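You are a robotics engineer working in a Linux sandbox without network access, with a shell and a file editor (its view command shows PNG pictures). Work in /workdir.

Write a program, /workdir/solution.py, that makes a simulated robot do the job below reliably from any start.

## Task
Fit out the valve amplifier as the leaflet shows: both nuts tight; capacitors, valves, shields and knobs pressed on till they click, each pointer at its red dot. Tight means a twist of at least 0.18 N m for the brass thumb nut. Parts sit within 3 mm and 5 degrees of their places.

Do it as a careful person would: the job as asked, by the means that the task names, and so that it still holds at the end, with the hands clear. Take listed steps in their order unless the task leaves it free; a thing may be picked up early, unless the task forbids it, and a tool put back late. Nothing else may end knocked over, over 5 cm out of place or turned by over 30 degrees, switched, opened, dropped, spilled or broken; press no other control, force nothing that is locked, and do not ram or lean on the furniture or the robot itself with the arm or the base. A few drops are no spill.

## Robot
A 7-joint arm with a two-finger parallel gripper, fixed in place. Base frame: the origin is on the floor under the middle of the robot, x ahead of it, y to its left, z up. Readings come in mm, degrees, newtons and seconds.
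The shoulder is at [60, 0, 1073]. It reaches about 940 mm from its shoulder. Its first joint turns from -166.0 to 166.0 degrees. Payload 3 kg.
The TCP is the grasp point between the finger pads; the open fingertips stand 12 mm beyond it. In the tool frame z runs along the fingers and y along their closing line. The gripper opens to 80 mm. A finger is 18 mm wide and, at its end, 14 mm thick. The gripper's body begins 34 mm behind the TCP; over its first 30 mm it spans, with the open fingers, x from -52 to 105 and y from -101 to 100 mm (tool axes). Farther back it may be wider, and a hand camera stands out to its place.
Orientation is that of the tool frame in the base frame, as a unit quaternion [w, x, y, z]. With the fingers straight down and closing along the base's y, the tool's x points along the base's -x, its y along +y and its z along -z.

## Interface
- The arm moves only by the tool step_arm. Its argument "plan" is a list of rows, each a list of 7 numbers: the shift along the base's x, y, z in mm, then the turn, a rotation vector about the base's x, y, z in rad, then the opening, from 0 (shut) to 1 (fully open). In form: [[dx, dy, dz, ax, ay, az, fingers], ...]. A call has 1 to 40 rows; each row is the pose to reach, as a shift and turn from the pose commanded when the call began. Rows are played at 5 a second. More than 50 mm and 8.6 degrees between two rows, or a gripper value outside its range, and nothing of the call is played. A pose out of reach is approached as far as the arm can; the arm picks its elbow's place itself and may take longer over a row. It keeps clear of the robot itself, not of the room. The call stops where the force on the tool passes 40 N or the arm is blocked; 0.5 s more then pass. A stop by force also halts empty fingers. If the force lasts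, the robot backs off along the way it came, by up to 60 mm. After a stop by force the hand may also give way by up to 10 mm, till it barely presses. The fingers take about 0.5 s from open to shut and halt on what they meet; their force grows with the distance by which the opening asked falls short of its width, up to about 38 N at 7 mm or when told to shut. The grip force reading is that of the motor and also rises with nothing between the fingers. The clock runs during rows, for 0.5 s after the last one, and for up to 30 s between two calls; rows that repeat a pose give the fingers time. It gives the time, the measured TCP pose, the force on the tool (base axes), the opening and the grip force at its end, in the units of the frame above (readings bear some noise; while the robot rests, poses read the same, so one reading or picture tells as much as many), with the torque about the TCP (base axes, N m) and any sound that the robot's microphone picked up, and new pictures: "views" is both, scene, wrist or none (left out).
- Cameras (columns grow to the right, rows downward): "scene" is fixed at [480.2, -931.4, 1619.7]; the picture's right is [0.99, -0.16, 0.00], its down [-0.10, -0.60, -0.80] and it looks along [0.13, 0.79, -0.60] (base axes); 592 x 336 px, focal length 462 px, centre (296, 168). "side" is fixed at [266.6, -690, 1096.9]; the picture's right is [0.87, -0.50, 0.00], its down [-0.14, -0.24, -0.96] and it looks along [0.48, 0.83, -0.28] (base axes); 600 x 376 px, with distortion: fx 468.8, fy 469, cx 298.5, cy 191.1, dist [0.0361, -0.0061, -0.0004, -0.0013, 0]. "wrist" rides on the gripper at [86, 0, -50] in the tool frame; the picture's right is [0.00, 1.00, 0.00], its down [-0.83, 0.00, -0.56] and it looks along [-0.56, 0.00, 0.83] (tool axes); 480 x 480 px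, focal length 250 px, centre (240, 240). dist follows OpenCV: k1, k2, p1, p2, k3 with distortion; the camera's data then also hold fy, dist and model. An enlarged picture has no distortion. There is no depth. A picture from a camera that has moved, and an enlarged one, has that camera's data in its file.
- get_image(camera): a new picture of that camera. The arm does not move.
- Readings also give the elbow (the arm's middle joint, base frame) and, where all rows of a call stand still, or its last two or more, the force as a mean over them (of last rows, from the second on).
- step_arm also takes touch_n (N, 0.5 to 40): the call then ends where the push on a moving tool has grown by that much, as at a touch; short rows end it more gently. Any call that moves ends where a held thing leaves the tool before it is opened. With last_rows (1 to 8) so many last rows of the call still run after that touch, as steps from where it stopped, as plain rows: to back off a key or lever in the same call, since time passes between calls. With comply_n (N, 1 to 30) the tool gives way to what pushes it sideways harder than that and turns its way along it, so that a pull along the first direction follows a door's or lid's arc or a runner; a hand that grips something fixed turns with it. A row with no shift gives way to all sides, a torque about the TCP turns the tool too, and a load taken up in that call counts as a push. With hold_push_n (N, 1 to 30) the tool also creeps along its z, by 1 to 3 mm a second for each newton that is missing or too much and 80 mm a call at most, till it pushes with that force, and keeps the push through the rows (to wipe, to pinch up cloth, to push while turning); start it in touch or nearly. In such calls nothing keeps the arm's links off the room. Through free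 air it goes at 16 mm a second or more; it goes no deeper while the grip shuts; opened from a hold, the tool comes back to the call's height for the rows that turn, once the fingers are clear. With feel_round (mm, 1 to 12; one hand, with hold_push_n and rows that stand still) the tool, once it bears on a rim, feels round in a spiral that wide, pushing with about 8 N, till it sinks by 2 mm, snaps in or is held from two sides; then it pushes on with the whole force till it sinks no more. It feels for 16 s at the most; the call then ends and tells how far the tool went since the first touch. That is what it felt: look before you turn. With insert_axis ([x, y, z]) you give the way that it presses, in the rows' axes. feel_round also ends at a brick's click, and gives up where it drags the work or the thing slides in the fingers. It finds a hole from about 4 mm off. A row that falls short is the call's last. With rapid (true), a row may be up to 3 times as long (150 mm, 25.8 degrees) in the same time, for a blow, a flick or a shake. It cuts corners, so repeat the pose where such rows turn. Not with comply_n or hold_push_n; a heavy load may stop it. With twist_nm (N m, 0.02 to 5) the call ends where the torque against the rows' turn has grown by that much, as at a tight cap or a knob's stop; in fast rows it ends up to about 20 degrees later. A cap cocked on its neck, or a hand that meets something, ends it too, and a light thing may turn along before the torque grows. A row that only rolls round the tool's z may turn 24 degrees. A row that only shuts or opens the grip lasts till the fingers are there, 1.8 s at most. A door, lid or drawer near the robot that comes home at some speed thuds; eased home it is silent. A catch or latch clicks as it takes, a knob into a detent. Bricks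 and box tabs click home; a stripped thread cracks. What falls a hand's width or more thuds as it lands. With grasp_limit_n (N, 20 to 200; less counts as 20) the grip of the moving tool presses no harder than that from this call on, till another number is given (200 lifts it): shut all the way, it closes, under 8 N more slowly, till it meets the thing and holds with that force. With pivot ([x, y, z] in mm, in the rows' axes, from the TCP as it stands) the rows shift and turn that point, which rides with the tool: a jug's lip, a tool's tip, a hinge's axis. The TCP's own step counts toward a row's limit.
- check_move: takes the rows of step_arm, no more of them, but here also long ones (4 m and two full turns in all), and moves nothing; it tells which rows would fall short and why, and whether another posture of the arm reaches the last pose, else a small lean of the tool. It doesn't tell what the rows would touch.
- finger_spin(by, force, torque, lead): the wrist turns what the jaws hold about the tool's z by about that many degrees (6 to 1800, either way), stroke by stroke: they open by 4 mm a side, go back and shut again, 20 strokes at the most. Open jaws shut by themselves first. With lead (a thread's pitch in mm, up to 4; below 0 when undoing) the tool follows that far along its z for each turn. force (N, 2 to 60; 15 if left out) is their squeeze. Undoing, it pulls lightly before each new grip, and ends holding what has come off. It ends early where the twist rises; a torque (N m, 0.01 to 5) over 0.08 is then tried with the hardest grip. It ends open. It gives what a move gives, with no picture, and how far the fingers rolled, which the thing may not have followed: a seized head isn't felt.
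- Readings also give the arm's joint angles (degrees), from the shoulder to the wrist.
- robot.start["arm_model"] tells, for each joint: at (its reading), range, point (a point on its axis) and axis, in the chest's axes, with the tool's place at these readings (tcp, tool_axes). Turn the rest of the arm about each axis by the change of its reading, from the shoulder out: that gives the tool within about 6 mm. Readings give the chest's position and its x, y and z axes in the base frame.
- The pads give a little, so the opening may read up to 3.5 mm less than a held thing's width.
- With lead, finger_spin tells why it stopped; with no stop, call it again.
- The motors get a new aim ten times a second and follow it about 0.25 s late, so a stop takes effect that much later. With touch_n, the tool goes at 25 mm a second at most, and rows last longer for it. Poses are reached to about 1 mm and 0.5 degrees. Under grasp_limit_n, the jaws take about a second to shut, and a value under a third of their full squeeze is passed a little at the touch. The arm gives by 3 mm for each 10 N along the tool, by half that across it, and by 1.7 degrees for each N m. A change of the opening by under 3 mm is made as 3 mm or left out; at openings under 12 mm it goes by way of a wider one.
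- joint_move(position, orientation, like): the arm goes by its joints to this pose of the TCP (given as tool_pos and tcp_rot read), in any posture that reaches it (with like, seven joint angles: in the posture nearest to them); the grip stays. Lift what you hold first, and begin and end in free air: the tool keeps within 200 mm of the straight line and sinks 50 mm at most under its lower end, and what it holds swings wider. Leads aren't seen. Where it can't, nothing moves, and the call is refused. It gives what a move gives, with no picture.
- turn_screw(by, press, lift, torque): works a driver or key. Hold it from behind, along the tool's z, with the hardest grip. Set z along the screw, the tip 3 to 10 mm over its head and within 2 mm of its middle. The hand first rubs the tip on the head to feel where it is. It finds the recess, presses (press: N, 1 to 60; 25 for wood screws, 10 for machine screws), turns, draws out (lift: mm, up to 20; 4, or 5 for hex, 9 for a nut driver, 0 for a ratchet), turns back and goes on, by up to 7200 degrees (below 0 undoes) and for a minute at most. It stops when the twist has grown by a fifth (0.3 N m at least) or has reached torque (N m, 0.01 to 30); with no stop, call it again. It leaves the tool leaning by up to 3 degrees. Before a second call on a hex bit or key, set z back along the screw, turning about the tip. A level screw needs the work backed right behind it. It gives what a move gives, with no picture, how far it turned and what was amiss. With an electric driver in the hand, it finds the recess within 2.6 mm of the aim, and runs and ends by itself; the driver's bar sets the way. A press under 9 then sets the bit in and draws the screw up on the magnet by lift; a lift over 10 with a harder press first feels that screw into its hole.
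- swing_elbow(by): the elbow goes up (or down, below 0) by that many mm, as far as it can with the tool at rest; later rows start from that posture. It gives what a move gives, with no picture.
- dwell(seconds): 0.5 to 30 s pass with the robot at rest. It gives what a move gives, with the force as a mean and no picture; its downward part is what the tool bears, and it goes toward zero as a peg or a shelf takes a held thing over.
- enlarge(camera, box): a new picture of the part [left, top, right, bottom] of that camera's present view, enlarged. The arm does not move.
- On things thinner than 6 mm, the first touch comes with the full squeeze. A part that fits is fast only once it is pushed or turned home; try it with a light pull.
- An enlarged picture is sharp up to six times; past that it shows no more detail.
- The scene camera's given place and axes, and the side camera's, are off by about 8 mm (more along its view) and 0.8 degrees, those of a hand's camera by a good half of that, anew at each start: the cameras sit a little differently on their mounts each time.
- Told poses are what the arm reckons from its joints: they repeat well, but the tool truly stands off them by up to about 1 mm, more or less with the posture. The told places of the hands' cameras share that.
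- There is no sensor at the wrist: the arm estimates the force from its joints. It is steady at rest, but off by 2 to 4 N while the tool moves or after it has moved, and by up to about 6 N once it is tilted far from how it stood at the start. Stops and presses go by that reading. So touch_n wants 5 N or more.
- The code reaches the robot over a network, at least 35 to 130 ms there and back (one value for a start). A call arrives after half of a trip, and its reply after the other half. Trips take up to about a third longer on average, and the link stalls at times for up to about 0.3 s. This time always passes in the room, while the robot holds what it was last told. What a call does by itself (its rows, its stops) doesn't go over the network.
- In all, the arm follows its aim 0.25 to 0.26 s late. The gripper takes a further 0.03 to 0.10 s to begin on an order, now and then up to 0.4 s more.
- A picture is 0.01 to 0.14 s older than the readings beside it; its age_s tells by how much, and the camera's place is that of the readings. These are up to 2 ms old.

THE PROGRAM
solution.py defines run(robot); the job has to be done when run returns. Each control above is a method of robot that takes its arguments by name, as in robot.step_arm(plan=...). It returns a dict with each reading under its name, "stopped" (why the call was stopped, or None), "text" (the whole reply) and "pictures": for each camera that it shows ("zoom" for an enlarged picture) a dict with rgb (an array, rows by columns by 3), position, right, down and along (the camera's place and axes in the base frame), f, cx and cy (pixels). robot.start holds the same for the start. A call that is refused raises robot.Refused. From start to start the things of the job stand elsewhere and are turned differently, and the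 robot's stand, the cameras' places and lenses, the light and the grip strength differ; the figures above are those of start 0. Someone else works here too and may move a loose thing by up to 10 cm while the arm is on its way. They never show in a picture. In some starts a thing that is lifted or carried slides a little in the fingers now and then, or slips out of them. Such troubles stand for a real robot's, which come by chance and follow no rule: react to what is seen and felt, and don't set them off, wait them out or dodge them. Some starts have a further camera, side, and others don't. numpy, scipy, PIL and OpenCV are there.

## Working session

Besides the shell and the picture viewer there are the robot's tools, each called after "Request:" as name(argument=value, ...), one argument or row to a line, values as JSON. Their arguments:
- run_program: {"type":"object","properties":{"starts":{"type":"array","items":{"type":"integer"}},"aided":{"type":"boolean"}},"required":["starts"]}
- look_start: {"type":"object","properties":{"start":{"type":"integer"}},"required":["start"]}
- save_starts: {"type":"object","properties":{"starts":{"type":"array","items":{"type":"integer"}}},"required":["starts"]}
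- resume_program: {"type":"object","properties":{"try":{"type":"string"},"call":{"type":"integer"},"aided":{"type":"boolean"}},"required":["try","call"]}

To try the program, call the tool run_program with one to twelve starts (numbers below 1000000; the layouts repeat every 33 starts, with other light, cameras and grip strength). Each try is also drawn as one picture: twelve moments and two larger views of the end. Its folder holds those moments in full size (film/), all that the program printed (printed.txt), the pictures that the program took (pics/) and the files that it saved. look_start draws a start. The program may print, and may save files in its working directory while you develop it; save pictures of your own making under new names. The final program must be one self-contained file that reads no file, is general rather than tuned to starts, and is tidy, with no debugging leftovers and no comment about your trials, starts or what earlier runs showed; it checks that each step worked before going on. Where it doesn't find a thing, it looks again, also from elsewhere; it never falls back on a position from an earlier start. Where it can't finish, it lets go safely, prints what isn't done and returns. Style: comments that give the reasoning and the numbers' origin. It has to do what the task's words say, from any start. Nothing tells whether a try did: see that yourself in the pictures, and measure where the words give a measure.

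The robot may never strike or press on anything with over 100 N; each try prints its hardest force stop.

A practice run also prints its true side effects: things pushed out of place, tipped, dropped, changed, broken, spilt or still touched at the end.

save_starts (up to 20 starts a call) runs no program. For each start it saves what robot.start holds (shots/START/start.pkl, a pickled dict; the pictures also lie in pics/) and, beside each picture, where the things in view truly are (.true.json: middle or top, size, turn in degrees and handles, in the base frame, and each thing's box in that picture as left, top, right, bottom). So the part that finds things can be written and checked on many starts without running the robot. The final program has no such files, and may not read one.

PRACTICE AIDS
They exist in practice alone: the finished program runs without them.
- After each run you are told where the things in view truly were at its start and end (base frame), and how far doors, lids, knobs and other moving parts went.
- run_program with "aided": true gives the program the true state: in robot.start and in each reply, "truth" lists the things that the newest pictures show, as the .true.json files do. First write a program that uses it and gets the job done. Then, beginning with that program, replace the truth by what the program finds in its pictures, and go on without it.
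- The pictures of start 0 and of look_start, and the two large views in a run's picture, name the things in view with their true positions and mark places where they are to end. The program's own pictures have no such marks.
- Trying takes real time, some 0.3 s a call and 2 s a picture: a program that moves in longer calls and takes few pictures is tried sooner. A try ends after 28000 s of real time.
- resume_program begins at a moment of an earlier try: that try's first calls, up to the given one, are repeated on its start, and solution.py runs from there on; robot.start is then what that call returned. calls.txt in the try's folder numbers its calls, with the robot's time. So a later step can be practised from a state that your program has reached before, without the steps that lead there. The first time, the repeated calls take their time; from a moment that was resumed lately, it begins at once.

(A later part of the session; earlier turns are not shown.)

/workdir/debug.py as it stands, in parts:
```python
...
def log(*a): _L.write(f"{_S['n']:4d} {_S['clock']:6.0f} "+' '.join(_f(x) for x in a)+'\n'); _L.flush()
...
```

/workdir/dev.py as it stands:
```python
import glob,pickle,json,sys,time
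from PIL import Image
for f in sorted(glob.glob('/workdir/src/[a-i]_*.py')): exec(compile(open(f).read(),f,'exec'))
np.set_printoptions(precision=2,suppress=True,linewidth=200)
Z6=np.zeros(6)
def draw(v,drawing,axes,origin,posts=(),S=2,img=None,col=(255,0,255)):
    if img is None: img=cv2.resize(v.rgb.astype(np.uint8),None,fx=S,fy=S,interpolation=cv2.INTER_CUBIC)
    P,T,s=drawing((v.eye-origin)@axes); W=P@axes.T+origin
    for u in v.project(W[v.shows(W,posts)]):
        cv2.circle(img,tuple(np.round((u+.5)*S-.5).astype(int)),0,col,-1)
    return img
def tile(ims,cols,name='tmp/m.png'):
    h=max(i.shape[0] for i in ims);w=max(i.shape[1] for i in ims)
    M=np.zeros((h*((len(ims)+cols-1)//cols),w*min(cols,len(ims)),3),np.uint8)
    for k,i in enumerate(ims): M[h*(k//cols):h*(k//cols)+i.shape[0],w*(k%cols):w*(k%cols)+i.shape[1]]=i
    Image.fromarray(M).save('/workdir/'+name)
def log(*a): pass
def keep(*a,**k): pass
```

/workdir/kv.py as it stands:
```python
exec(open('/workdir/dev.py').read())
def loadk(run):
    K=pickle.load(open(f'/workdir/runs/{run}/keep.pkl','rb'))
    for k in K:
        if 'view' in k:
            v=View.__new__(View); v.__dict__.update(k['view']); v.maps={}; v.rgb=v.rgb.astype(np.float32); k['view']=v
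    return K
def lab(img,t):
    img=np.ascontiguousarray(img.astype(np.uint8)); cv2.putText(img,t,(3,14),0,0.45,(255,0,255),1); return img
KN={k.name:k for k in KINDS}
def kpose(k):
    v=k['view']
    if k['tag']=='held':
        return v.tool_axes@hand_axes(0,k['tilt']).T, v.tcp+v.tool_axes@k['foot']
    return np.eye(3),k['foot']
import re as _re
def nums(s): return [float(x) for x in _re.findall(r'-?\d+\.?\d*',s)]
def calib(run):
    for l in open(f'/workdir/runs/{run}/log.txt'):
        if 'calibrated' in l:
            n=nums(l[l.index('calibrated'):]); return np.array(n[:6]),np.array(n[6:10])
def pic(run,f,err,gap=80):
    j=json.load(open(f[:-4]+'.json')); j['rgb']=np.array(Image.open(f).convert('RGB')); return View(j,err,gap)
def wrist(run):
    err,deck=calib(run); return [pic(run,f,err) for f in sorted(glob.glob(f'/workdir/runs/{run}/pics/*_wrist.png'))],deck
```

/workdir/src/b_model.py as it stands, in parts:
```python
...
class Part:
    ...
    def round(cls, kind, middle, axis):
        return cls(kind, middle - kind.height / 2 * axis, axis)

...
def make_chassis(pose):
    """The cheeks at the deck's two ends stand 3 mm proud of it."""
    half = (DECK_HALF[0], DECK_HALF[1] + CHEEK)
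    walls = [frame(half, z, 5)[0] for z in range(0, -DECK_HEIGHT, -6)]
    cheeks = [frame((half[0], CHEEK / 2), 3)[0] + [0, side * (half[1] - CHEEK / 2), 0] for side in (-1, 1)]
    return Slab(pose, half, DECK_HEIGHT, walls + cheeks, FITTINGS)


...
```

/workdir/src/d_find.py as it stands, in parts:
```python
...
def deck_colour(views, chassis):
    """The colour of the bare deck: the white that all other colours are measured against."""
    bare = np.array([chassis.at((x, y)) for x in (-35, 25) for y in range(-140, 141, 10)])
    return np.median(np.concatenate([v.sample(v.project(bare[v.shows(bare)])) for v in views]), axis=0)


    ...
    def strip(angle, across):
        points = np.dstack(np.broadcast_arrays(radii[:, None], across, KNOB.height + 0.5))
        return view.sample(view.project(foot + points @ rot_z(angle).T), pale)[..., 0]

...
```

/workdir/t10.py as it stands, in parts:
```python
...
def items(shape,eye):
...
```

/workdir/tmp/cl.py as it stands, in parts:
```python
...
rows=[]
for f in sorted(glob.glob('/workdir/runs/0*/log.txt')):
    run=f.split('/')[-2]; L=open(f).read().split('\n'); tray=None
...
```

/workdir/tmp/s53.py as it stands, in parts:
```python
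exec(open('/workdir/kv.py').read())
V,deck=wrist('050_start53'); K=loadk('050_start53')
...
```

View /workdir/tmp/m.png

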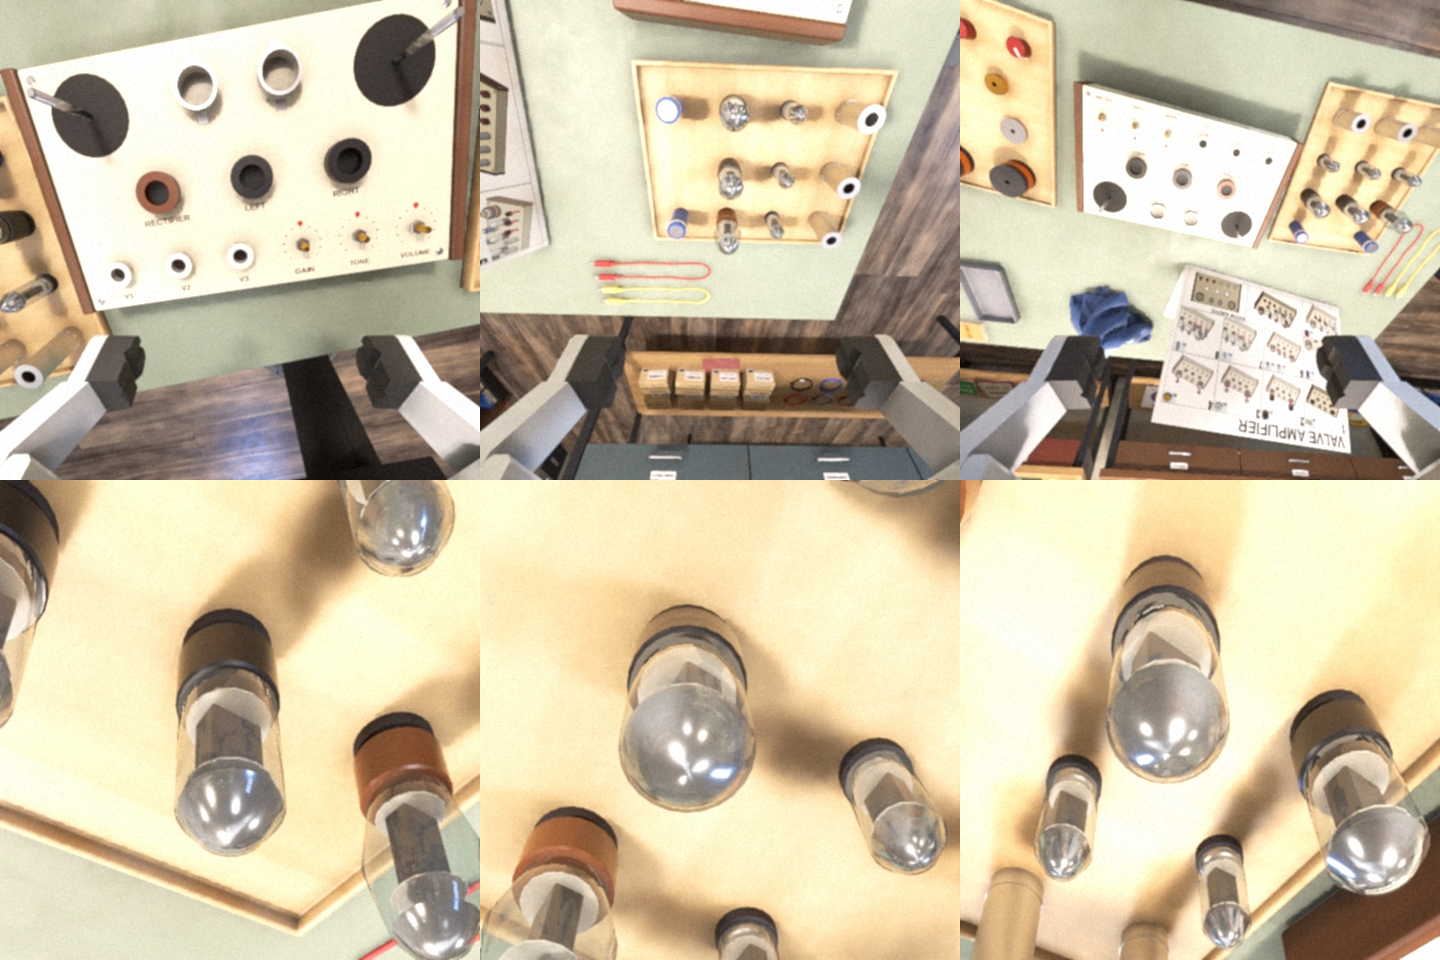

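```bash
cd /workdir; ls shots | wc -l; cat > tmp/st.py <<'E'
exec(open('/workdir/kv.py').read())
seen=set()
for d in sorted(glob.glob('/workdir/runs/0*/log.txt'),reverse=True):
    run=d.split('/')[-2]; s=run.split('start')[1]
    t=open(d).read()
    if s in seen or 'calibrated' not in t or ' found ' not in t: continue
    seen.add(s)
    try:
        V,deck=wrist(run); w=deck_colour(V[2:8],make_chassis(deck))
    except Exception as e: print(run,e); continue
    sc={}
    for l in t.split('\n'):
        if ' found ' in l:
            k=l[l.index('found')+6:l.index('[')].strip(); sc.setdefault(k,[]).append(nums(l)[-1])
    tr=[nums(l)[-1] for l in t.split('\n') if ' tray [' in l][:2]
    print(run,w.round(),nums([l for l in t.split('\n') if 'calibrated' in l][0])[-1],tr,' '.join(f"{k[:3]}{len(v)}:{min(v):.2f}" for k,v in sc.items()))
E
python3 tmp/st.py
```

```text
33
050_start57 [201. 196. 182.] 0.94 [0.85, 0.87] cap2:0.69 pow2:0.49 rec1:0.64 shi3:0.86 sma3:0.49 tra2:0.67 cla2:0.95 thu2:0.91 kno3:0.54
050_start56 [254. 233. 193.] 0.94 [0.88, 0.88] cap2:0.57 pow2:0.39 rec1:0.64 shi3:0.81 sma3:0.41 tra2:0.78 cla2:0.76 thu2:0.90 kno3:0.55
050_start55 [234. 238. 220.] 0.93 [0.83, 0.73] cap2:0.69 pow2:0.54 rec1:0.61 shi3:0.85 sma3:0.46 tra2:0.74 cla2:0.88 thu2:0.92 kno3:0.52
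050_start54 [237. 228. 199.] 0.94 [0.87, 0.84] cap2:0.65 pow2:0.46 rec1:0.56 shi3:0.88 sma3:0.36 tra2:0.72 cla2:0.91 thu2:0.88 kno3:0.50
050_start53 [254. 254. 236.] 0.83 [0.7, 0.87] cap2:0.47 pow1:0.39 rec1:0.56 shi3:0.72 sma3:0.40 tra2:0.52 cla2:0.58 thu2:0.79 kno3:0.54
050_start52 [236. 220. 196.] 0.94 [0.91, 0.85] cap2:0.58 pow2:0.49 rec1:0.56 shi3:0.85 sma3:0.51 tra2:0.69 cla2:0.88 thu2:0.90 kno3:0.57
044_start51 [215. 215. 199.] 0.93 [0.72, 0.66] cap2:0.73 pow2:0.51 rec1:0.62 shi3:0.86 sma3:0.60 tra2:0.74 cla2:0.94 thu2:0.92 kno3:0.55
044_start50 [254. 252. 238.] 0.89 [0.89, 0.8] cap2:0.62 pow2:0.50 rec1:0.62 shi3:0.91 sma3:0.38 tra2:0.78 cla2:0.90 thu2:0.91 kno3:0.63
044_start49 [220. 202. 172.] 0.92 [0.84, 0.86] cap2:0.53 pow2:0.38 rec1:0.58 shi3:0.82 sma3:0.38 tra2:0.75 cla2:0.73 thu2:0.87 kno3:0.51
044_start48 [172. 166. 153.] 0.93 [0.83, 0.84] cap2:0.68 pow2:0.47 rec1:0.54 shi3:0.83 sma3:0.44 tra2:0.62 cla2:0.92 thu2:0.92 kno3:0.52
044_start47 [225. 221. 200.] 0.91 [0.85, 0.9] cap2:0.61 pow2:0.46 rec1:0.60 shi3:0.75 sma3:0.37 tra2:0.65 cla2:0.88 thu2:0.90 kno3:0.45
044_start46 [234. 233. 218.] 0.93 [0.93, 0.82] cap2:0.71 pow2:0.53 rec1:0.61 shi3:0.91 sma3:0.46 tra2:0.82 cla2:0.95 thu2:0.93 kno3:0.59
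027_start5 [240. 235. 215.] 0.92 [0.87, 0.63] cap2:0.68 pow2:0.55 rec1:0.62 shi3:0.75 sma3:0.43 tra2:0.74 cla2:0.87 thu2:0.89 kno3:0.56
027_start2 [251. 235. 201.] 0.92 [0.84, 0.8] cap2:0.52 pow2:0.43 rec1:0.56 shi3:0.75 sma3:0.41 tra2:0.54 cla2:0.81 thu2:0.88 kno3:0.45
027_start10 [229. 223. 206.] 0.93 [0.92, 0.92] cap2:0.68 pow2:0.50 rec1:0.64 shi3:0.83 sma3:0.52 tra2:0.71 cla2:0.91 thu2:0.93 kno3:0.52
027_start0 [240. 242. 224.] 0.91 [0.87, 0.9] cap2:0.68 pow2:0.52 rec1:0.52 shi3:0.76 sma3:0.53 tra2:0.79 cla2:0.91 thu2:0.90 kno3:0.51
023_start1 [254. 251. 233.] 0.92 [0.74, 0.69] cap2:0.71 pow2:0.44 rec1:0.61 shi3:0.88 sma3:0.55 tra2:0.75 cla2:0.84 thu2:0.85 kno3:0.56
```

```bash
cd /workdir; for s in 52 54 55 56 57; do echo == $s; awk '/plan shield/{f=1} f' runs/050_start$s/log.txt | grep -E "gripped|lowered|felt|pressed|DONE|pointer|CLING" | sed 's/stopped in row.*got//; s/\[.*\]//; s/gripped/g/; s/lowered/l/; s/pressed/p/; s/pointer/ptr/;s/DONE.*/\n/' | cut -c12-60 | tr '\n' '|' | sed 's/||/\n/g' | head -6; done
```

```text
== 52
 g 25.90 19.10 | l 1.12   False| p 0.82 False| p top 0.82 True| 
 g 25.90 18.70 | l 6.95   False| felt 2 0.05 False | p -0.25 False| p top 1.05 True| 
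 g 25.90 19.00 | l 8.03   False| felt 2 -0.37 True | 
 ptr 34.79 5.26 34.28 0| ptr again 35.02| g 23.30 18.80 | l 4.48   False| p 3.48 True| ptr off 0.24| 
 ptr -20.03 10.93 34.58 -5| ptr again -20.09| g 23.30 19.00 | l 5.61   False| p 5.31 False| p top 1.11 True| ptr off 0.04| 
 ptr 60.24 4.40 90.01 -15| ptr again 59.63| g 22.90 18.10 | l 15.28   False| felt 2 3.78 True | ptr off -1.03| 
== 54
 g 25.90 20.00 | l 7.51   False| felt 2 -0.49 True | 
 g 25.90 19.60 | l 1.06   False| p 0.66 False| p top 0.86 True| 
 g 25.90 19.70 | l 1.63   False| p 1.23 False| p top 0.53 True| 
 ptr 35.18 6.85 39.46 0| ptr again 34.98| g 23.20 19.00 | l 7.82   False| p 3.42 True| ptr off -1.07| 
 ptr -19.87 12.32 30.65 -5| ptr again -20.16| g 23.20 19.80 | l 5.03   False| p 4.73 False| p top 0.93 True| ptr off 0.34| 
 ptr 60.22 5.17 96.87 -20| ptr again 59.76| g 23.20 19.80 | l 4.53   False| p 3.43 True| ptr off 0.62| 
== 55
 g 26.10 19.00 | l 1.04   False| p 0.85 False| p top 0.44 True| 
 g 26.10 18.50 | l 1.40   False| p 1.30 False| p top 0.60 True| 
 g 26.10 18.40 | l 7.28   False| felt 2 -2.52 True | 
 ptr 29.05 6.00 33.67 0| ptr again 29.28| g 23.40 18.10 | l 5.43   False| p 5.23 False| p top 0.73 True| ptr off -0.51| 
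 ptr -25.46 12.69 25.52 -5| ptr again -26.13| g 23.40 18.00 | l 4.71   False| p 4.21 False| p top 0.61 True| ptr off -1.88| 
 ptr 54.27 4.05 91.53 -20| ptr again 54.25| g 23.40 17.90 | l 5.43   False| p 5.13 False| p top 0.53 True| ptr off -7.65|== 56
 g 25.90 17.80 | l 1.53   False| p 1.13 False| p top 0.63 True| 
 g 25.90 18.90 | l 7.83   False| felt 2 0.13 False | p 0.03 False| p top 0.63 True| 
 g 25.60 18.40 | l 8.10   False| felt 2 0.30 True | 
 ptr 34.72 5.02 31.60 0| ptr again 34.45| g 23.40 18.40 | l 5.89   False| p 4.79 True| ptr off 0.55| 
 ptr -20.52 13.21 31.17 -5| ptr again -20.34| g 23.40 18.40 | l 5.68   False| p 5.38 False| p top 0.78 True| ptr off -1.29| 
 ptr 59.62 4.79 96.10 -20| ptr again 59.45| g 23.40 18.80 | l 5.14   False| p 4.04 True| ptr off -0.19| 
== 57
 g 26.00 18.00 | l 7.97   False| felt 2 -0.73 True | 
 g 25.70 17.70 | l 1.70   False| p 1.00 False| p top 0.40 True| 
 g 26.00 18.30 | l 1.07   False| p 0.27 False| p top 0.27 True| 
 ptr 36.20 6.14 32.53 0| ptr again 36.50| g 23.30 17.60 | l 4.49   False| p 4.29 False| p top 0.59 True| ptr off -6.46| p top 0.78 False| p harder 0.58  False| ptr off -6.43| p top 0.72 False| p harder 0.82  False| ptr off -6.79| p top 1.00 False| p harder 1.00  False| ptr off -6.68|
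```

```bash
cd /workdir; ls; wc -l src/*; cat build.sh
```

```text
__pycache__
build.sh
debug.py
dev.py
ed.py
kv.py
lg.sh
lib0.py
mont.py
old
pics
pr.sh
pr2.py
runs
shots
solution.py
src
start0
sumlog.py
t1.py
t10.py
t11.py
t12.py
t13.py
t14.py
t15.py
t16.py
t2.py
t3.py
t4.py
t5.py
t6.py
t7.py
t8.py
t9.py
tmp
vis0.py
   83 src/a_geom.py
  272 src/b_model.py
  223 src/c_see.py
  293 src/d_find.py
   65 src/e_hand.py
  144 src/f_arm.py
  213 src/g_scene.py
  274 src/h_look.py
  444 src/i_job.py
 2011 total
cd /workdir; cat src/*.py debug.py $1 > solution.py; python3 -m py_compile solution.py
```

```bash
cd /workdir; cat src/i_job.py
```

```text
# ---------------------------------------------------------------------------------------------
# The job
# ---------------------------------------------------------------------------------------------

# Push fits take up to 25 N, and the force reading may be 4 N off.
PUSH = 30
# The nuts need 0.18 N m; the margin covers the noise of the twist's reading.
TWIST = 0.25
# Parts are carried slowly (mm and degrees a row), so that one that slips is not flung.
CARRY = dict(pace=15, swing=5)


class Job:
    def __init__(self, robot):
        self.arm = Arm(robot)
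        self.scene = Scene()
        self.lookout = Lookout(self.arm, self.scene)
        self.held_gap = None
        self.doubt = None
        self.drawn_tray = None

    # ----- the fingers -----

    def grasp(self, part, tcp, yaw, tilt):
        """From above the part, goes down round it and shuts the fingers."""
        arm, scene, kind = self.arm, self.scene, part.kind
        top = part.surface()[:, 2].max()
        arm.travel((tcp * FLAT + max(top + 20, tcp[2] + 5) * UP, yaw, tilt), pace=20, rest=1)
        arm.move((tcp, yaw, tilt), pace=5, touch_n=7)
        log('down', arm.tcp - tcp, arm.reply['stopped'])
        if arm.tcp[2] > tcp[2] + 2.5:
            raise Trouble(f"the hand met something over the {kind.name}")
        arm.grip(kind.pinch)
        if not arm.squeezing:
            arm.grip(0)
        log('gripped', arm.gap, arm.reply['gripper_force'], arm.reply['wrist_force'])
        # The pads give by up to 3.5 mm, and some parts are narrower here than at their widest.
        if not -8 < arm.gap - 2 * kind.radius < 2:
            gap = arm.gap
            arm.grip(max(gap + 6, jaws_for(kind)))
            raise Trouble(f"the fingers shut to {gap} mm, not on a {kind.name}")
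        scene.forget(part)
        scene.hold, self.held_gap, arm.clicked = Hold.of(part, tcp, yaw, tilt), arm.gap, False

    def check_hold(self):
        if self.arm.gap < self.held_gap - 6:
            raise Trouble(f"the {self.scene.hold.kind.name} has slipped out")

    def carry(self, tcp, yaw, tilt, **options):
        """Lifts the held part and takes it to high over that pose."""
        high = self.scene.safe_height(np.linspace(self.arm.lean[1], tilt, 5))
        self.lookout.go_over(tcp * FLAT + high * UP, yaw, tilt, **CARRY, **options)
        self.check_hold()

    def let_go(self, least_height):
        """Opens and rises till the fingers are clear. Returns the part as it was left.

        A part may cling to a pad. On a fitting it then holds the hand back as the fingers part;
        if it is loose, it comes along and is felt when they close a little again."""
        arm, scene, kind = self.arm, self.scene, self.scene.hold.kind
        part = scene.hold.part(arm.tcp, arm.axes)
        # A part that has slid up in the fingers is not as deep as they are.
        part.foot[2] += max(0, least_height - part.surface()[:, 2].min())
        down, across = arm.aim, arm.axes[:, 1]
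        clear = down * FLAT + max(part.surface()[:, 2].max() + 28, down[2] + 20) * UP
        for angle in (0, 5, 8, 5, 8):
            before = arm.tcp
            arm.grip(jaws_for(kind) - 2)
            drag = (arm.tcp - before) @ across
            log('opened', drag, np.dot(arm.reply['wrist_force'], across), angle)
            if angle or abs(drag) > 3:
                arm.rock(down + drag * across, max(angle, 4))
                arm.move(down)
            if not arm.move(clear, pace=5, touch_n=7):
                arm.grip(self.held_gap - 8)
                if arm.gap < self.held_gap - 5:
                    arm.grip(jaws_for(kind))
                    scene.hold, self.doubt = None, part
                    return part
            log('CLINGS', arm.gap, arm.reply['wrist_force'], arm.tcp - down, arm.clicked)
            arm.grip(0)
            arm.move(down, pace=3, touch_n=7)
            if kind.clicks and scene.chassis.covers(down) and not arm.clicked:
                arm.press(PUSH)
        raise Clinging(f"the {kind.name} clings to the fingers")

    def set_down(self, tcp, yaw, tilt):
        """Sets the held part down in a tray and looks at how it has come to rest."""
        arm, scene = self.arm, self.scene
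        self.carry(tcp, yaw, tilt)
        arm.travel((tcp + 10 * UP, yaw, tilt), **CARRY)
        # The part may have slid in the fingers, so the floor is felt for.
        spare = scene.headroom(tcp, hand_axes(yaw, tilt), jaws_for(scene.hold.kind)) - 1
        if arm.move(tcp - min(3, spare) * UP, pace=2, touch_n=5):
            arm.move(arm.aim + 0.5 * UP)
        log('set down', arm.tcp - tcp, arm.reply['wrist_force'], spare)
        self.check_hold()
        part = self.let_go(scene.ground(tcp)[2])
        if part.lean < 20:
            part = Part(part.kind, scene.ground(part.foot))
        score, seen = self.lookout.inspect(part, [part.kind])
        if score < SEEN_FAIRLY:
            raise Trouble(f"the {part.kind.name} didn't stay where it was put")
        scene.loose.append(seen)
        self.doubt = None

    # ----- getting at a part -----

    def shift(self, part):
        """Moves a part that has fallen over or is hemmed in to a free spot, upright if that can be
        done in one go; or, if it can't be taken, the nearest of its neighbours that can."""
        near = [other for other in self.scene.loose if apart(other.middle, part.middle) < 140]
        for one in sorted(near, key=lambda other: apart(other.middle, part.middle)):
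            plan = self.scene.plan_shift(one)
            log('shift', one.kind.name, one.middle, one.lean, bearing(one.axis), plan)
            if plan:
                (tcp, yaw, tilt), there = plan
                self.doubt, self.arm.opening = one, jaws_for(one.kind)
                self.lookout.go_over(tcp * FLAT + self.scene.safe_height([tilt]) * UP, yaw, tilt)
                self.grasp(one, tcp, yaw, tilt)
                self.set_down(*there)
                return
        self.doubt = part
        raise Trouble(f"there is no way to take the {part.kind.name}")

    def slide_tray(self, tray, distance):
        """Pinches the tray's near rim and slides it by so much along its own x."""
        arm, scene, lookout = self.arm, self.scene, self.lookout
        self.find_tray_again(tray)
        yaw, options = tray.pose[3] + 90, []
        for y in range(-40, 41, 4):
            # The fingertips end 2.5 mm over the tray's floor.
            tcp = tray.at((RIM_WIDTH / 2 - TRAY_HALF[0], y), 14.5)
            points = np.concatenate([thing.surface() for thing in scene.screens()])
            options.append((min(clearance(points, tcp, hand_axes(yaw), 22), 8) - abs(y) / 50, tcp))
        room, tcp = best_first(options)[0]
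        log('pinch', room, tcp)
        if room < 0:
            raise Trouble("there is no room to take hold of the tray")
        arm.opening = 22
        lookout.go_over(tcp + 22 * UP, yaw, 0, pace=20)
        if arm.move((tcp, yaw, 0), pace=5, touch_n=6):
            raise Trouble("the hand met something over the tray's rim")
        arm.grip(0)
        log('pinched', arm.gap)
        if abs(arm.gap - RIM_WIDTH) < 3:
            arm.move(tcp + rot_z(tray.pose[3]) @ [distance, 0, 0], pace=5, touch_n=20)
        load = [(part, tray.local(part.foot)) for part in scene.loose if tray.covers(part.middle)]
        tray.pose[:3] += (arm.aim - tcp) * FLAT
        try:
            arm.grip(20)
            arm.travel(arm.aim + 30 * UP, pace=8)
            self.find_tray_again(tray)
        finally:
            for part, (x, y, z) in load:
                part.foot = tray.at((x, y), z)

    def find_tray_again(self, tray):
        views = [self.lookout.view_of(tray.pose[:3], yaw, 0, 330) for yaw in (-30, 60)]
        if self.lookout.track_tray(views, tray.pose[:3]) is not tray:
            raise Trouble("a tray is not where it was")

    def draw_within_reach(self, part):
        """A tray's far corner may lie beyond a hand that leans by 20 degrees; then the tray is drawn
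        nearer, as far as needed. Returns whether it was."""
        for tray in self.scene.trays:
            if tray.covers(part.foot):
                tcp, away = part.at(part.kind.grip), rot_z(tray.pose[3])[:, 0]
                axes = hand_axes(tray.pose[3] + 20, -20)
                distance = next((d for d in range(0, 80, 5) if spare_reach(tcp - d * away, axes) > 2), 80)
                if distance:
                    self.drawn_tray = self.drawn_tray or (tray, tray.pose.copy())
                    self.slide_tray(tray, -max(distance, 20))
                    return True
        return False

    def put_tray_back(self):
        tray, home = self.drawn_tray
        for _ in range(3):
            if apart(tray.pose, home) < 15:
                return
            self.slide_tray(tray, tray.local(home[:3])[0])
        if apart(tray.pose, home) > 40:
            raise Trouble("a tray is not back in its place")

    def choose(self, kind, place):
        """A part of this kind that stands where the hand can take it, and the hand's yaw and tilt.
        One that lies on the deck comes first, as it may be in the way; then the nearest."""
        scene = self.scene
        for _ in range(12):
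            part = min((part for part in scene.loose if part.kind is kind), key=lambda part: (
                not scene.chassis.covers(part.middle), not part.upright, apart(part.middle, scene.chassis.pose[:3])))
            if part.upright:
                room, yaw, tilt = scene.plan_fitting(part, place)
                log('plan', kind.name, room, yaw, tilt)
                if (room < 6 or abs(tilt) > 20) and self.draw_within_reach(part):
                    continue
                if room > 0.5:
                    return part, yaw, tilt
            self.shift(part)
        raise Trouble(f"the {kind.name} can't be got at")

    def take(self, kind, place):
        """Takes a part of this kind. Returns the hand's yaw, counted from the chassis', at which it
        has to be fitted, or None where any will do."""
        arm, scene, lookout = self.arm, self.scene, self.lookout
        part, yaw, tilt = self.choose(kind, place)
        self.doubt, arm.opening = part, jaws_for(kind)
        lookout.go_over(part.at(kind.height + 30), yaw, tilt)
        spy()
        view = lookout.close_look(part)
        pointer = None
        if kind is KNOB:
            pointer = find_pointer(view, part.foot)
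            room, yaw, tilt = scene.plan_fitting(part, place, pointer)
            log('pointer', pointer, room, yaw, tilt)
            if room < 0.5:
                self.shift(part)
                return self.take(kind, place)
            lookout.go_over(part.at(kind.height + 30), yaw, tilt)
            pointer = find_pointer(lookout.close_look(part), part.foot)
            log('pointer again', pointer)
        self.grasp(part, part.at(kind.grip), yaw, tilt)
        return None if pointer is None else yaw - pointer

    # ----- fitting -----

    def bring(self, place, keyed_yaw):
        """Carries the held part to just over its fitting."""
        arm, scene = self.arm, self.scene
        hold, kind = scene.hold, scene.hold.kind
        for _ in range(4):
            _, room, yaw = scene.seat_yaw(kind, place, hold.tilt)
            log('bring', room, yaw, keyed_yaw)
            if keyed_yaw is not None:
                yaw += wrap(keyed_yaw + scene.chassis.pose[3] - yaw)
            self.carry(*hold.upright_at(scene.chassis.at(place), yaw), views="wrist")
            spy()
            if self.lookout.track_chassis(arm.view):
                arm.travel(hold.upright_at(scene.chassis.at(place, kind.entry + 7), yaw), **CARRY)
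                self.check_hold()
                return
        raise Trouble("the chassis doesn't keep its place")

    def foot_height(self, tcp):
        return self.scene.hold.part(tcp, self.arm.axes).foot[2] - self.scene.chassis.pose[2]

    def lower(self):
        """Lowers the held part till it bears. Returns its foot's height over the deck."""
        arm = self.arm
        arm.move(arm.aim - (self.foot_height(arm.aim) - self.scene.hold.kind.seat + 3) * UP, pace=4, touch_n=6)
        self.check_hold()
        log('lowered', self.foot_height(arm.tcp), arm.reply['wrist_force'], arm.reply['stopped'], arm.clicked)
        return self.foot_height(arm.tcp)

    def put_on(self):
        """Puts the held part on its fitting, feeling for the way in where it meets a rim."""
        arm, kind = self.arm, self.scene.hold.kind
        height = self.lower()
        # Under the full push a pinched part would slide in the fingers.
        push = PUSH if kind.clicks and not kind.pinch else 14
        for width in (2, 3):
            if not arm.clicked and height > kind.mouth - 3:
                height = self.foot_height(arm.press(push, feel_round=width))
                log('felt', width, height, arm.clicked, arm.reply['wrist_force'], arm.reply['text'].split('\n')[-3:])
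                self.check_hold()
        if not arm.clicked and height > kind.mouth - 3:
            raise Trouble(f"the {kind.name} doesn't go onto its fitting")
        if kind.clicks and not arm.clicked:
            height = self.foot_height(arm.press(push))
            log('pressed', height, arm.clicked)

    def press_top(self, part):
        """Pushes a part home with the shut fingertips, which leave it free to right itself.
        Returns whether it is home."""
        arm, kind = self.arm, part.kind
        top = part.at(kind.height + 12)
        _, _, yaw = self.scene.best_yaw(self.scene.obstacles(top, part), top, 0, 0, yaws_for(top))
        arm.opening, arm.clicked = 0, False
        self.lookout.go_over(top + (kind.mouth - kind.seat + 4) * UP, yaw, 0)
        if not arm.move(top - 4 * UP, pace=3, touch_n=6):
            arm.travel(top + 18 * UP, pace=15)
            return False
        if not arm.clicked:
            over = arm.press(PUSH)[2] - top[2]
            log('pressed top', over, arm.clicked)
        if not arm.clicked:
            arm.move(arm.aim - 14 * UP, pace=2, touch_n=PUSH + 3)
            log('pressed harder', arm.tcp[2] - top[2], arm.reply['wrist_force'], arm.clicked)
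        arm.travel(top + 18 * UP, pace=15)
        # A part that is at its seat and stays silent under both pushes has clicked earlier.
        return arm.clicked or over < 2.5

    def tighten(self):
        """Runs the nut down its thread of 1 mm pitch, with a light grip till the thread has caught.
        It is tight when the twist rises to the mark twice running."""
        rises = 0
        for force in (20, *[40] * 7):
            reply = self.arm.spin(by=1080, force=force, torque=TWIST, lead=1.0)
            log('spun', self.arm.tcp[2] - self.scene.chassis.pose[2], self.arm.yaw, reply['stopped'], reply['text'].split('\n')[-3:])
            rises = rises + 1 if "rose to the torque" in reply["text"] else 0
            if rises == 2:
                return
        raise Trouble("the thumb nut doesn't get tight")

    def set_pointer(self, place):
        """Looks at a fitted knob's pointer, and turns the knob if that is off its red dot. The
        valves leave the hand room for 15 degrees at a go."""
        arm, scene = self.arm, self.scene
        for _ in range(15):
            view, seen = self.lookout.seat_look(KNOB, place)
            knob = scene.seated(KNOB, place)
            off = wrap(find_pointer(view, (seen or knob).foot) - scene.chassis.pose[3])
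            log('pointer off', off)
            if abs(off) < 2.5:
                return
            tcp, yaw, tilt = knob.at(KNOB.grip), arm.yaw, arm.lean[1]
            self.grasp(knob, tcp, yaw, tilt)
            arm.clicked = True
            arm.move((tcp, yaw - np.clip(off, -15, 15), tilt), swing=2, twist_nm=0.3)
            self.let_go(knob.foot[2])
            if not arm.clicked:
                raise Trouble("a knob came off as it was turned")
            arm.travel((arm.aim, yaw, tilt))
        raise Trouble("a knob's pointer is off its red dot")

    def begun(self, kind, place):
        """A part that is on this fitting already, though not known to be home."""
        seat = self.scene.seated(kind, place)
        return next((part for part in self.scene.loose if part.kind is kind and part.upright
                     and apart(part.foot, seat.foot) < 2.5 and part.foot[2] < self.scene.chassis.pose[2] + kind.mouth - 3), None)

    def fit(self, kind, place):
        arm, scene, lookout = self.arm, self.scene, self.lookout
        part = self.doubt = self.begun(kind, place)
        if part is None:
            self.bring(place, None if scene.hold else self.take(kind, place))
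            self.put_on()
        else:
            _, _, yaw = scene.seat_yaw(kind, place, 0)
            arm.opening, arm.clicked = jaws_for(kind), False
            lookout.go_over(part.at(kind.height + 30), yaw, 0)
            if kind is NUT:
                self.grasp(part, part.at(kind.grip), yaw, 0)
            else:
                scene.forget(part)
        if scene.hold:
            try:
                if kind is NUT:
                    self.tighten()
            finally:
                self.let_go(scene.seated(kind, place).foot[2])
        if not kind.clicks:
            _, seen = lookout.seat_look(kind, place)
            home = seen and abs(seen.foot[2] - scene.seated(kind, place).foot[2]) < 2
        else:
            lookout.seat_look(kind, place)  #DEV
            home = arm.clicked or self.press_top(scene.seated(kind, place))
        if not home:
            raise Trouble(f"the {kind.name} is not home")
        if kind is KNOB:
            self.set_pointer(place)
        scene.fitted.append((kind, place))
        self.doubt = None
        log('DONE', kind.name, place)

    # ----- the whole -----

    def put_aside(self):
        """Empties the hand, into a tray if it still holds its part."""
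        arm, scene = self.arm, self.scene
        if scene.hold and arm.gap < self.held_gap - 6:
            self.doubt, scene.hold = scene.hold.part(arm.tcp, arm.axes), None
            self.doubt = Part(self.doubt.kind, scene.ground(self.doubt.foot))
        if scene.hold:
            spots = scene.free_spots(None)
            pose = next(filter(None, (scene.plan_setting_down(scene.hold, lean, spots)
                                      for lean in (0, 6, 12, 90, -90, 100))), None)
            if pose is None:
                raise Trouble(f"there is no free spot for the {scene.hold.kind.name}")
            self.set_down(*pose)

    def recover(self, kind):
        """Gets the hand empty and finds again what a trouble has left in doubt."""
        self.put_aside()
        doubt, self.doubt = self.doubt, None
        if doubt:
            self.scene.forget(doubt)
            self.lookout.search(doubt.kind, doubt.middle, [doubt])
        if self.scene.missing(kind) > 0:
            self.lookout.search(kind, self.scene.chassis.at(TRAY_SIDES[kind in (TRANSFORMER, DISC, NUT, KNOB)]))

    def insist(self, step, *arguments):
        """Tries a step till it works: ten times at the most, and four with the same trouble."""
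        troubles = []
        while True:
            try:
                return step(*arguments)
            except (Trouble, self.arm.robot.Refused) as trouble:
                print(f"Trouble: {trouble}.")
                log('TROUBLE', trouble)
                troubles.append(str(trouble))
                if len(troubles) == 10 or troubles.count(str(trouble)) == 4:
                    raise Hopeless(trouble) from trouble

    def step(self, kind, place):
        try:
            self.recover(kind)
        except Clinging:
            # Its fitting gives the part the hold that a tray doesn't.
            if self.scene.hold.kind is not kind:
                raise
        self.fit(kind, place)

    def do(self):
        self.insist(self.lookout.calibrate)
        self.insist(self.lookout.take_stock)
        self.do_rest()  #DEV

    def do_rest(self):  #DEV
        for kind in KINDS:
            for place in kind.places:
                if (kind, place) in self.scene.fitted: continue  #DEV
                checkpoint(self)
                self.insist(self.step, kind, place)
        if self.drawn_tray:
            self.insist(self.put_tray_back)

    def stand_clear(self):
        self.put_aside()
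        self.lookout.aim_at(self.scene.chassis.pose[:3], 0, 0, 380)


def run(robot):
    job = Job(robot)
    for step in (job.do, job.stand_clear):
        try:
            step()
        except (Trouble, Hopeless, robot.Refused) as trouble:
            print(f"Given up: {trouble}.")
    left = [kind.name for kind in KINDS for place in kind.places if (kind, place) not in job.scene.fitted]
    print("Not fitted: " + ", ".join(left) + "." if left else "The amplifier is fitted out.")
```

```bash
cd /workdir; cat src/h_look.py
```

```text
# ---------------------------------------------------------------------------------------------
# Looking about
# ---------------------------------------------------------------------------------------------

# Where the trays stand, roughly, in the chassis' frame: the valves' tray and the other.
TRAY_SIDES = [(-10, 320), (-10, -320)]
# In close views a part scores from 0.55 up, a wrong pose of it or anything else up to 0.45.
SEEN_WELL, SEEN_FAIRLY = 0.58, 0.47


class Lookout:
    """Takes the hand over the scene and keeps what is known of it up to date."""

    def __init__(self, arm, scene):
        self.arm, self.scene = arm, scene
        self.white = None
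        self.tried = []

    def go_over(self, tcp, yaw, tilt, **options):
        """Up, across and down to the TCP."""
        arm = self.arm
        z = max(self.scene.safe_height(np.linspace(arm.lean[1], tilt, 5)), min(arm.aim[2], tcp[2]))
        stations = [(tcp * FLAT + max(z, tcp[2]) * UP, yaw, tilt)]
        if arm.aim[2] < z - 3:
            stations.insert(0, arm.aim * FLAT + z * UP)
        if tcp[2] < z - 1:
            stations.append(tcp)
        arm.travel(*stations, **options)

    def aim_at(self, point, yaw, tilt, distance, **options):
        """Puts the point in the middle of the camera's gaze, or as near to that as the arm reaches.
        The yaw counts from the point's bearing."""
        yaw += bearing(point - SHOULDER)
        axes = hand_axes(yaw, tilt)
        tcp = point - axes @ (distance * GAZE + MOUNT_AT)
        if self.scene.chassis:
            tcp += axes @ GAZE * max(0, self.scene.safe_height([tilt]) - tcp[2]) / (axes @ GAZE)[2]
        while spare_reach(tcp, axes) < 10:
            tcp += 0.01 * (SHOULDER - tcp) * FLAT
        if self.scene.chassis:
            self.go_over(tcp, yaw, tilt, **options)
        else:
            self.arm.travel((tcp, yaw, tilt), **options)

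    def view_of(self, *aim):
        self.aim_at(*aim, views="wrist")
        return self.arm.view

    # ----- the chassis and the trays -----

    def find_chassis(self):
        """Looks down on the bench from high up, at one place after another."""
        scene = self.scene
        heights = [scene.chassis.pose[2]] if scene.chassis else range(700, 900, 15)
        for x, y in ((660, 100), (620, -200), (620, 380), (480, 100), (760, 100)):
            view = self.view_of(np.array([x, y, SHOULDER[2] - 280]), 0, 0, 430)
            pose, share = find_deck(view, heights, scene.fitted, scene.in_hand(view))
            log('chassis', pose, share)
            if share > 0.55:
                scene.chassis = make_chassis(pose)
                return
        raise Trouble("the chassis is not to be seen")

    def calibrate(self):
        """The camera sits some mm off its told place. Views of the deck with the hand turned
        and tilted in several ways tell that error, since the deck stays where it is."""
        scene = self.scene
        for _ in range(3):
            self.find_chassis()
            middle = scene.chassis.pose[:3]
            views = [self.view_of(middle, *aim) for aim in
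                     ((0, 0, 240), (-75, 20, 250), (0, -20, 230), (85, 20, 250), (160, 0, 240), (160, 20, 210))]
            error, pose, share = solve_mount(views, [find_deck(view, [middle[2]])[0] for view in views])
            log('calibrated', error, pose, share)
            if share > 0.8:
                self.arm.mount_error, scene.chassis = error, make_chassis(pose)
                self.white = deck_colour(views, scene.chassis)
                return
        raise Trouble("the views of the chassis don't agree")

    def track_chassis(self, view):
        """Brings the chassis' place up to date. Returns whether it is about where it was."""
        scene = self.scene
        before = scene.chassis.pose
        pose, share = follow_deck(view, before, scene.fitted, scene.loose + scene.in_hand(view))
        log('deck', pose - before, share)
        if share < 0.55:
            self.find_chassis()
            return False
        scene.chassis = make_chassis(pose)
        return apart(pose, before) < 4

    def track_tray(self, views, middle):
        """Finds the tray near that middle, anew if it is known. Returns it, or None."""
        scene = self.scene
        pose, share = find_tray(views, self.white, middle * FLAT + (scene.bench + TRAY_FLOOR) * UP, scene.screens())
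        log('tray', pose, share)
        if share < 0.45:
            return None
        for tray in scene.trays:
            if tray.covers(pose[:3]):
                tray.pose = pose
                return tray
        scene.trays.append(make_tray(pose, RINGS * bool(scene.chassis.local(pose[:3])[1] > 0)))
        return scene.trays[-1]

    # ----- the parts -----

    def candidates(self, views, kind, ground, weight, fallen):
        """Guesses at parts of this kind that aren't known yet, with their scores, the best first."""
        known, screens = self.scene.parts(), self.scene.screens()
        weight = weight.astype(float)
        for part in known:
            weight[part.contains(ground + 8 * UP, 4)] = 0
        scored = []
        for axis in [UP] + [-UP] * bool(fallen and kind.headlong):
            for guess in standing_candidates(views, self.white, kind, axis, ground, weight, screens):
                scored.append(fit_part(views, self.white, guess, screens, (3, 1.5, 1), (5, 1, 0.01)))
        if fallen:
            for guess in lying_candidates(views, self.white, kind, ground, weight, screens):
                scored.append(fit_part(views, self.white, guess, screens, (4, 2, 1), (4, 4, 10)))
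        found = []
        for score, part in best_first((share * tint, part) for part, share, tint in scored):
            if not part.clashes(known + [other for _, other in found]):
                found.append((score, part))
        return found

    def take_stock(self):
        """Finds the trays and the parts that stand in them."""
        scene = self.scene
        for side, yaws in zip(TRAY_SIDES, ((60, -30), (20, -60))):
            middle = scene.chassis.at(side, TRAY_FLOOR - DECK_HEIGHT)
            views = [self.view_of(middle, yaw, 0, 360) for yaw in yaws]
            tray = self.track_tray(views, middle)
            if tray is None:
                continue
            ground = grid(tray.pose[:3], 190, 2.5)
            for kind in self.wanted():
                for score, part in self.candidates(views, kind, ground, tray.covers(ground, -kind.radius), False):
                    # Wood grain and shadows score under a third, parts more.
                    if score > 0.36 and scene.missing(kind) > 0:
                        scene.loose.append(Part(kind, part.foot * FLAT + tray.pose[2] * UP))
                        log('found', kind.name, part.foot, score)

    def wanted(self):
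        """The small valve is the least distinct, so it is sought among what the others leave."""
        return [kind for kind in sorted(KINDS, key=lambda kind: kind is SMALL_VALVE) if self.scene.missing(kind) > 0]

    def inspect(self, guess, kinds):
        """The score and pose of a part of one of these kinds about at the guess, from close views."""
        scene, arm = self.scene, self.arm
        # Views from both ends of a lying part tell best which way round it is.
        along = (bearing(guess.axis) - bearing(guess.middle - SHOULDER) + 90) % 180 - 90 if guess.lean % 180 > 20 else 0
        views = []
        for yaw, tilt in ((along, -20), (along + 90, 0), (min(along + 180, 180) if along < 45 else -90, -20)):
            self.aim_at(guess.middle, yaw, tilt, 200)
            views.append(arm.zoom(guess.corners(16)))
        score, part = best_first(refine(views, self.white, Part.round(kind, guess.middle, guess.axis), scene.screens())
                                 for kind in kinds)[0]
        log('inspected', guess.kind.name, guess.middle, guess.lean, '->', part.kind.name, part.middle, part.lean, bearing(part.axis), score)
        for view in views: keep('inspect', view=view, kind=part.kind.name, foot=part.foot, axis=part.axis, guess=(guess.kind.name, guess.foot, guess.axis), others=[(p.kind.name, p.foot, p.axis) for p in scene.parts()])
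        # On the deck a part's colours suffer from shade, but nothing else looks like it in its very seat.
        if part.lean < 5 and any(np.linalg.norm(part.foot - scene.seated(part.kind, place).foot) < 2
                                 for place in part.kind.places):
            score *= 1.5
        surface = part.surface()
        shown = np.mean([view.shows(surface, scene.screens()) for view in views])
        sunk = np.mean(surface[:, 2] < scene.ground(surface)[:, 2] - 3)
        log('   shown', shown, 'sunk', sunk)
        return score * (shown > 0.3 and sunk < 0.06 and not part.clashes(scene.parts())), self.settled(part)

    def settled(self, part):
        """A part that nearly stands, stands; and on the ground, if it nearly does."""
        if part.kind in (TRANSFORMER, DISC) and part.lean > 90:
            part = part.reversed()
        if abs(part.axis[2]) > math.cos(math.radians(5)):
            part = Part.round(part.kind, part.middle, np.sign(part.axis[2]) * UP)
            over = part.middle[2] - part.kind.height / 2 - self.scene.ground(part.middle)[2]
            part.foot = part.foot - over * (over < 2) * UP
        return part

    def survey(self, middle, guesses=()):
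        """Pictures of all round the middle: what is known to be there is checked, and what is
        missing is sought, first at the guesses."""
        scene = self.scene
        middle = scene.ground(middle)
        views = [self.view_of(middle, yaw, 0, 330) for yaw in (-70, 30, 130)]
        spy()
        for view in views: keep('survey', view=view, middle=middle)
        for tray in list(scene.trays):
            if tray.covers(middle, 20):
                self.track_tray(views, tray.pose[:3])
        guesses = [(1.0, guess) for guess in guesses]
        for part in list(scene.loose):
            screens = scene.screens(part)
            if apart(part.middle, middle) < 200 and any(v.shows(part.middle[None], screens)[0] for v in views):
                seen, share, tint = fit_part(views, self.white, part, screens, (3, 1.5, 1), (5, 1, 0.01))
                log('known', part.kind.name, part.foot, apart(seen.foot, part.foot), share, tint)
                if share * tint < 0.33 or apart(seen.foot, part.foot) > 3:
                    scene.forget(part)
                    guesses.append((share * tint, part))
        ground = scene.ground(grid(middle, 170, 2.5))
        weight = np.ones(ground.shape[:2])
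        for places, radius, _ in FITTINGS[1:]:
            for place in places:
                weight[apart(ground, scene.chassis.at(place)) < radius / 2] = 0
        for kind in self.wanted():
            found = self.candidates(views, kind, ground, weight, True)
            log('candidates', kind.name, [(round(float(s), 2), p.middle.round().tolist(), round(p.lean)) for s, p in found[:5]])
            # Far from the chassis and the trays lie leaflet, cables and the bench's edge.
            guesses += best_first((score if any(slab.covers(part.middle, 45) for slab in scene.trays + [scene.chassis])
                                   else score / 2, part) for score, part in found)[:scene.missing(kind) + 2]
        self.follow_up([guess for score, guess in best_first(guesses) if score > 0.12])

    def follow_up(self, guesses):
        """Inspects the guesses in turn. A part that is seen well counts at once, one that is seen
        fairly only if no better one turns up."""
        scene, fair = self.scene, []
        for guess in guesses:
            tried = any(g.kind is guess.kind and apart(g.middle, guess.middle) < 8 and g.axis @ guess.axis > 0.9
                        for g in self.tried)
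            if scene.missing(guess.kind) > 0 and not tried and not guess.clashes(scene.parts()):
                self.tried.append(guess)
                # Parts of about one size may be taken for one another from afar.
                score, part = self.inspect(guess, [k for k in self.wanted() if abs(k.height - guess.kind.height) < 13])
                if score > SEEN_WELL:
                    scene.loose.append(part)
                elif score > SEEN_FAIRLY:
                    fair.append((score, part))
        for _, part in best_first(fair):
            if scene.missing(part.kind) > 0 and not part.clashes(scene.parts()):
                scene.loose.append(part)

    def search(self, kind, near, guesses=()):
        """Surveys round that place, then the trays, the deck and the bench about them, the nearest
        first, till all parts of this kind are found."""
        scene = self.scene
        self.tried = []
        spots = [scene.chassis.at((x, y)) for x in (-130, 90) for y in (-480, -240, 0, 240, 480)]
        spots = [scene.chassis.at(side) for side in TRAY_SIDES + [(0, 0)]] + spots
        for spot in [near] + sorted(spots, key=lambda spot: apart(spot, near)):
            self.survey(spot, guesses)
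            guesses = ()
            if scene.missing(kind) <= 0:
                return
        raise Hopeless(f"a {kind.name} is not to be found")

    def close_look(self, part):
        """Brings a standing part's place up to date from an enlarged picture, which it returns."""
        view, kind = self.arm.zoom(part.corners(10)), part.kind
        # The black ring round a valve's foot is much clearer than its glass.
        for tray in self.scene.trays:
            for places, radius, height in tray.posts:
                if any(apart(tray.at(place), part.foot) < 5 for place in places):
                    kind = replace(kind, inside=(*kind.inside, [(radius, 0, 1, 1), (radius, height, 1, None)]))
        seen, share, tint = fit_standing(view, self.white, Part(kind, part.foot), self.scene.screens(part))
        log('close', part.kind.name, seen.foot, seen.foot - part.foot, share, tint)
        keep('close', kind=part.kind.name, view=view, foot=seen.foot)
        # A glint can bleach the colours, but then the outline is there in full.
        if share * tint < 0.25 and share < 0.85:
            raise Trouble(f"the {part.kind.name} is not where it was")
        part.foot = seen.foot
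        return view

    def seat_look(self, kind, place):
        """An enlarged picture of a part on its fitting, and the part as seen there, or None."""
        part = self.scene.seated(kind, place)
        view = self.arm.zoom(part.corners(8))
        seen, share, tint = fit_part([view], self.white, part, self.scene.parts(), (4, 2, 1, 0.6), (0.4, 3, 0.01))
        log('seat', kind.name, seen.foot - part.foot, share, tint)
        keep('seat', kind=kind.name, view=view, foot=seen.foot)
        return view, seen if share > 0.6 else None
```

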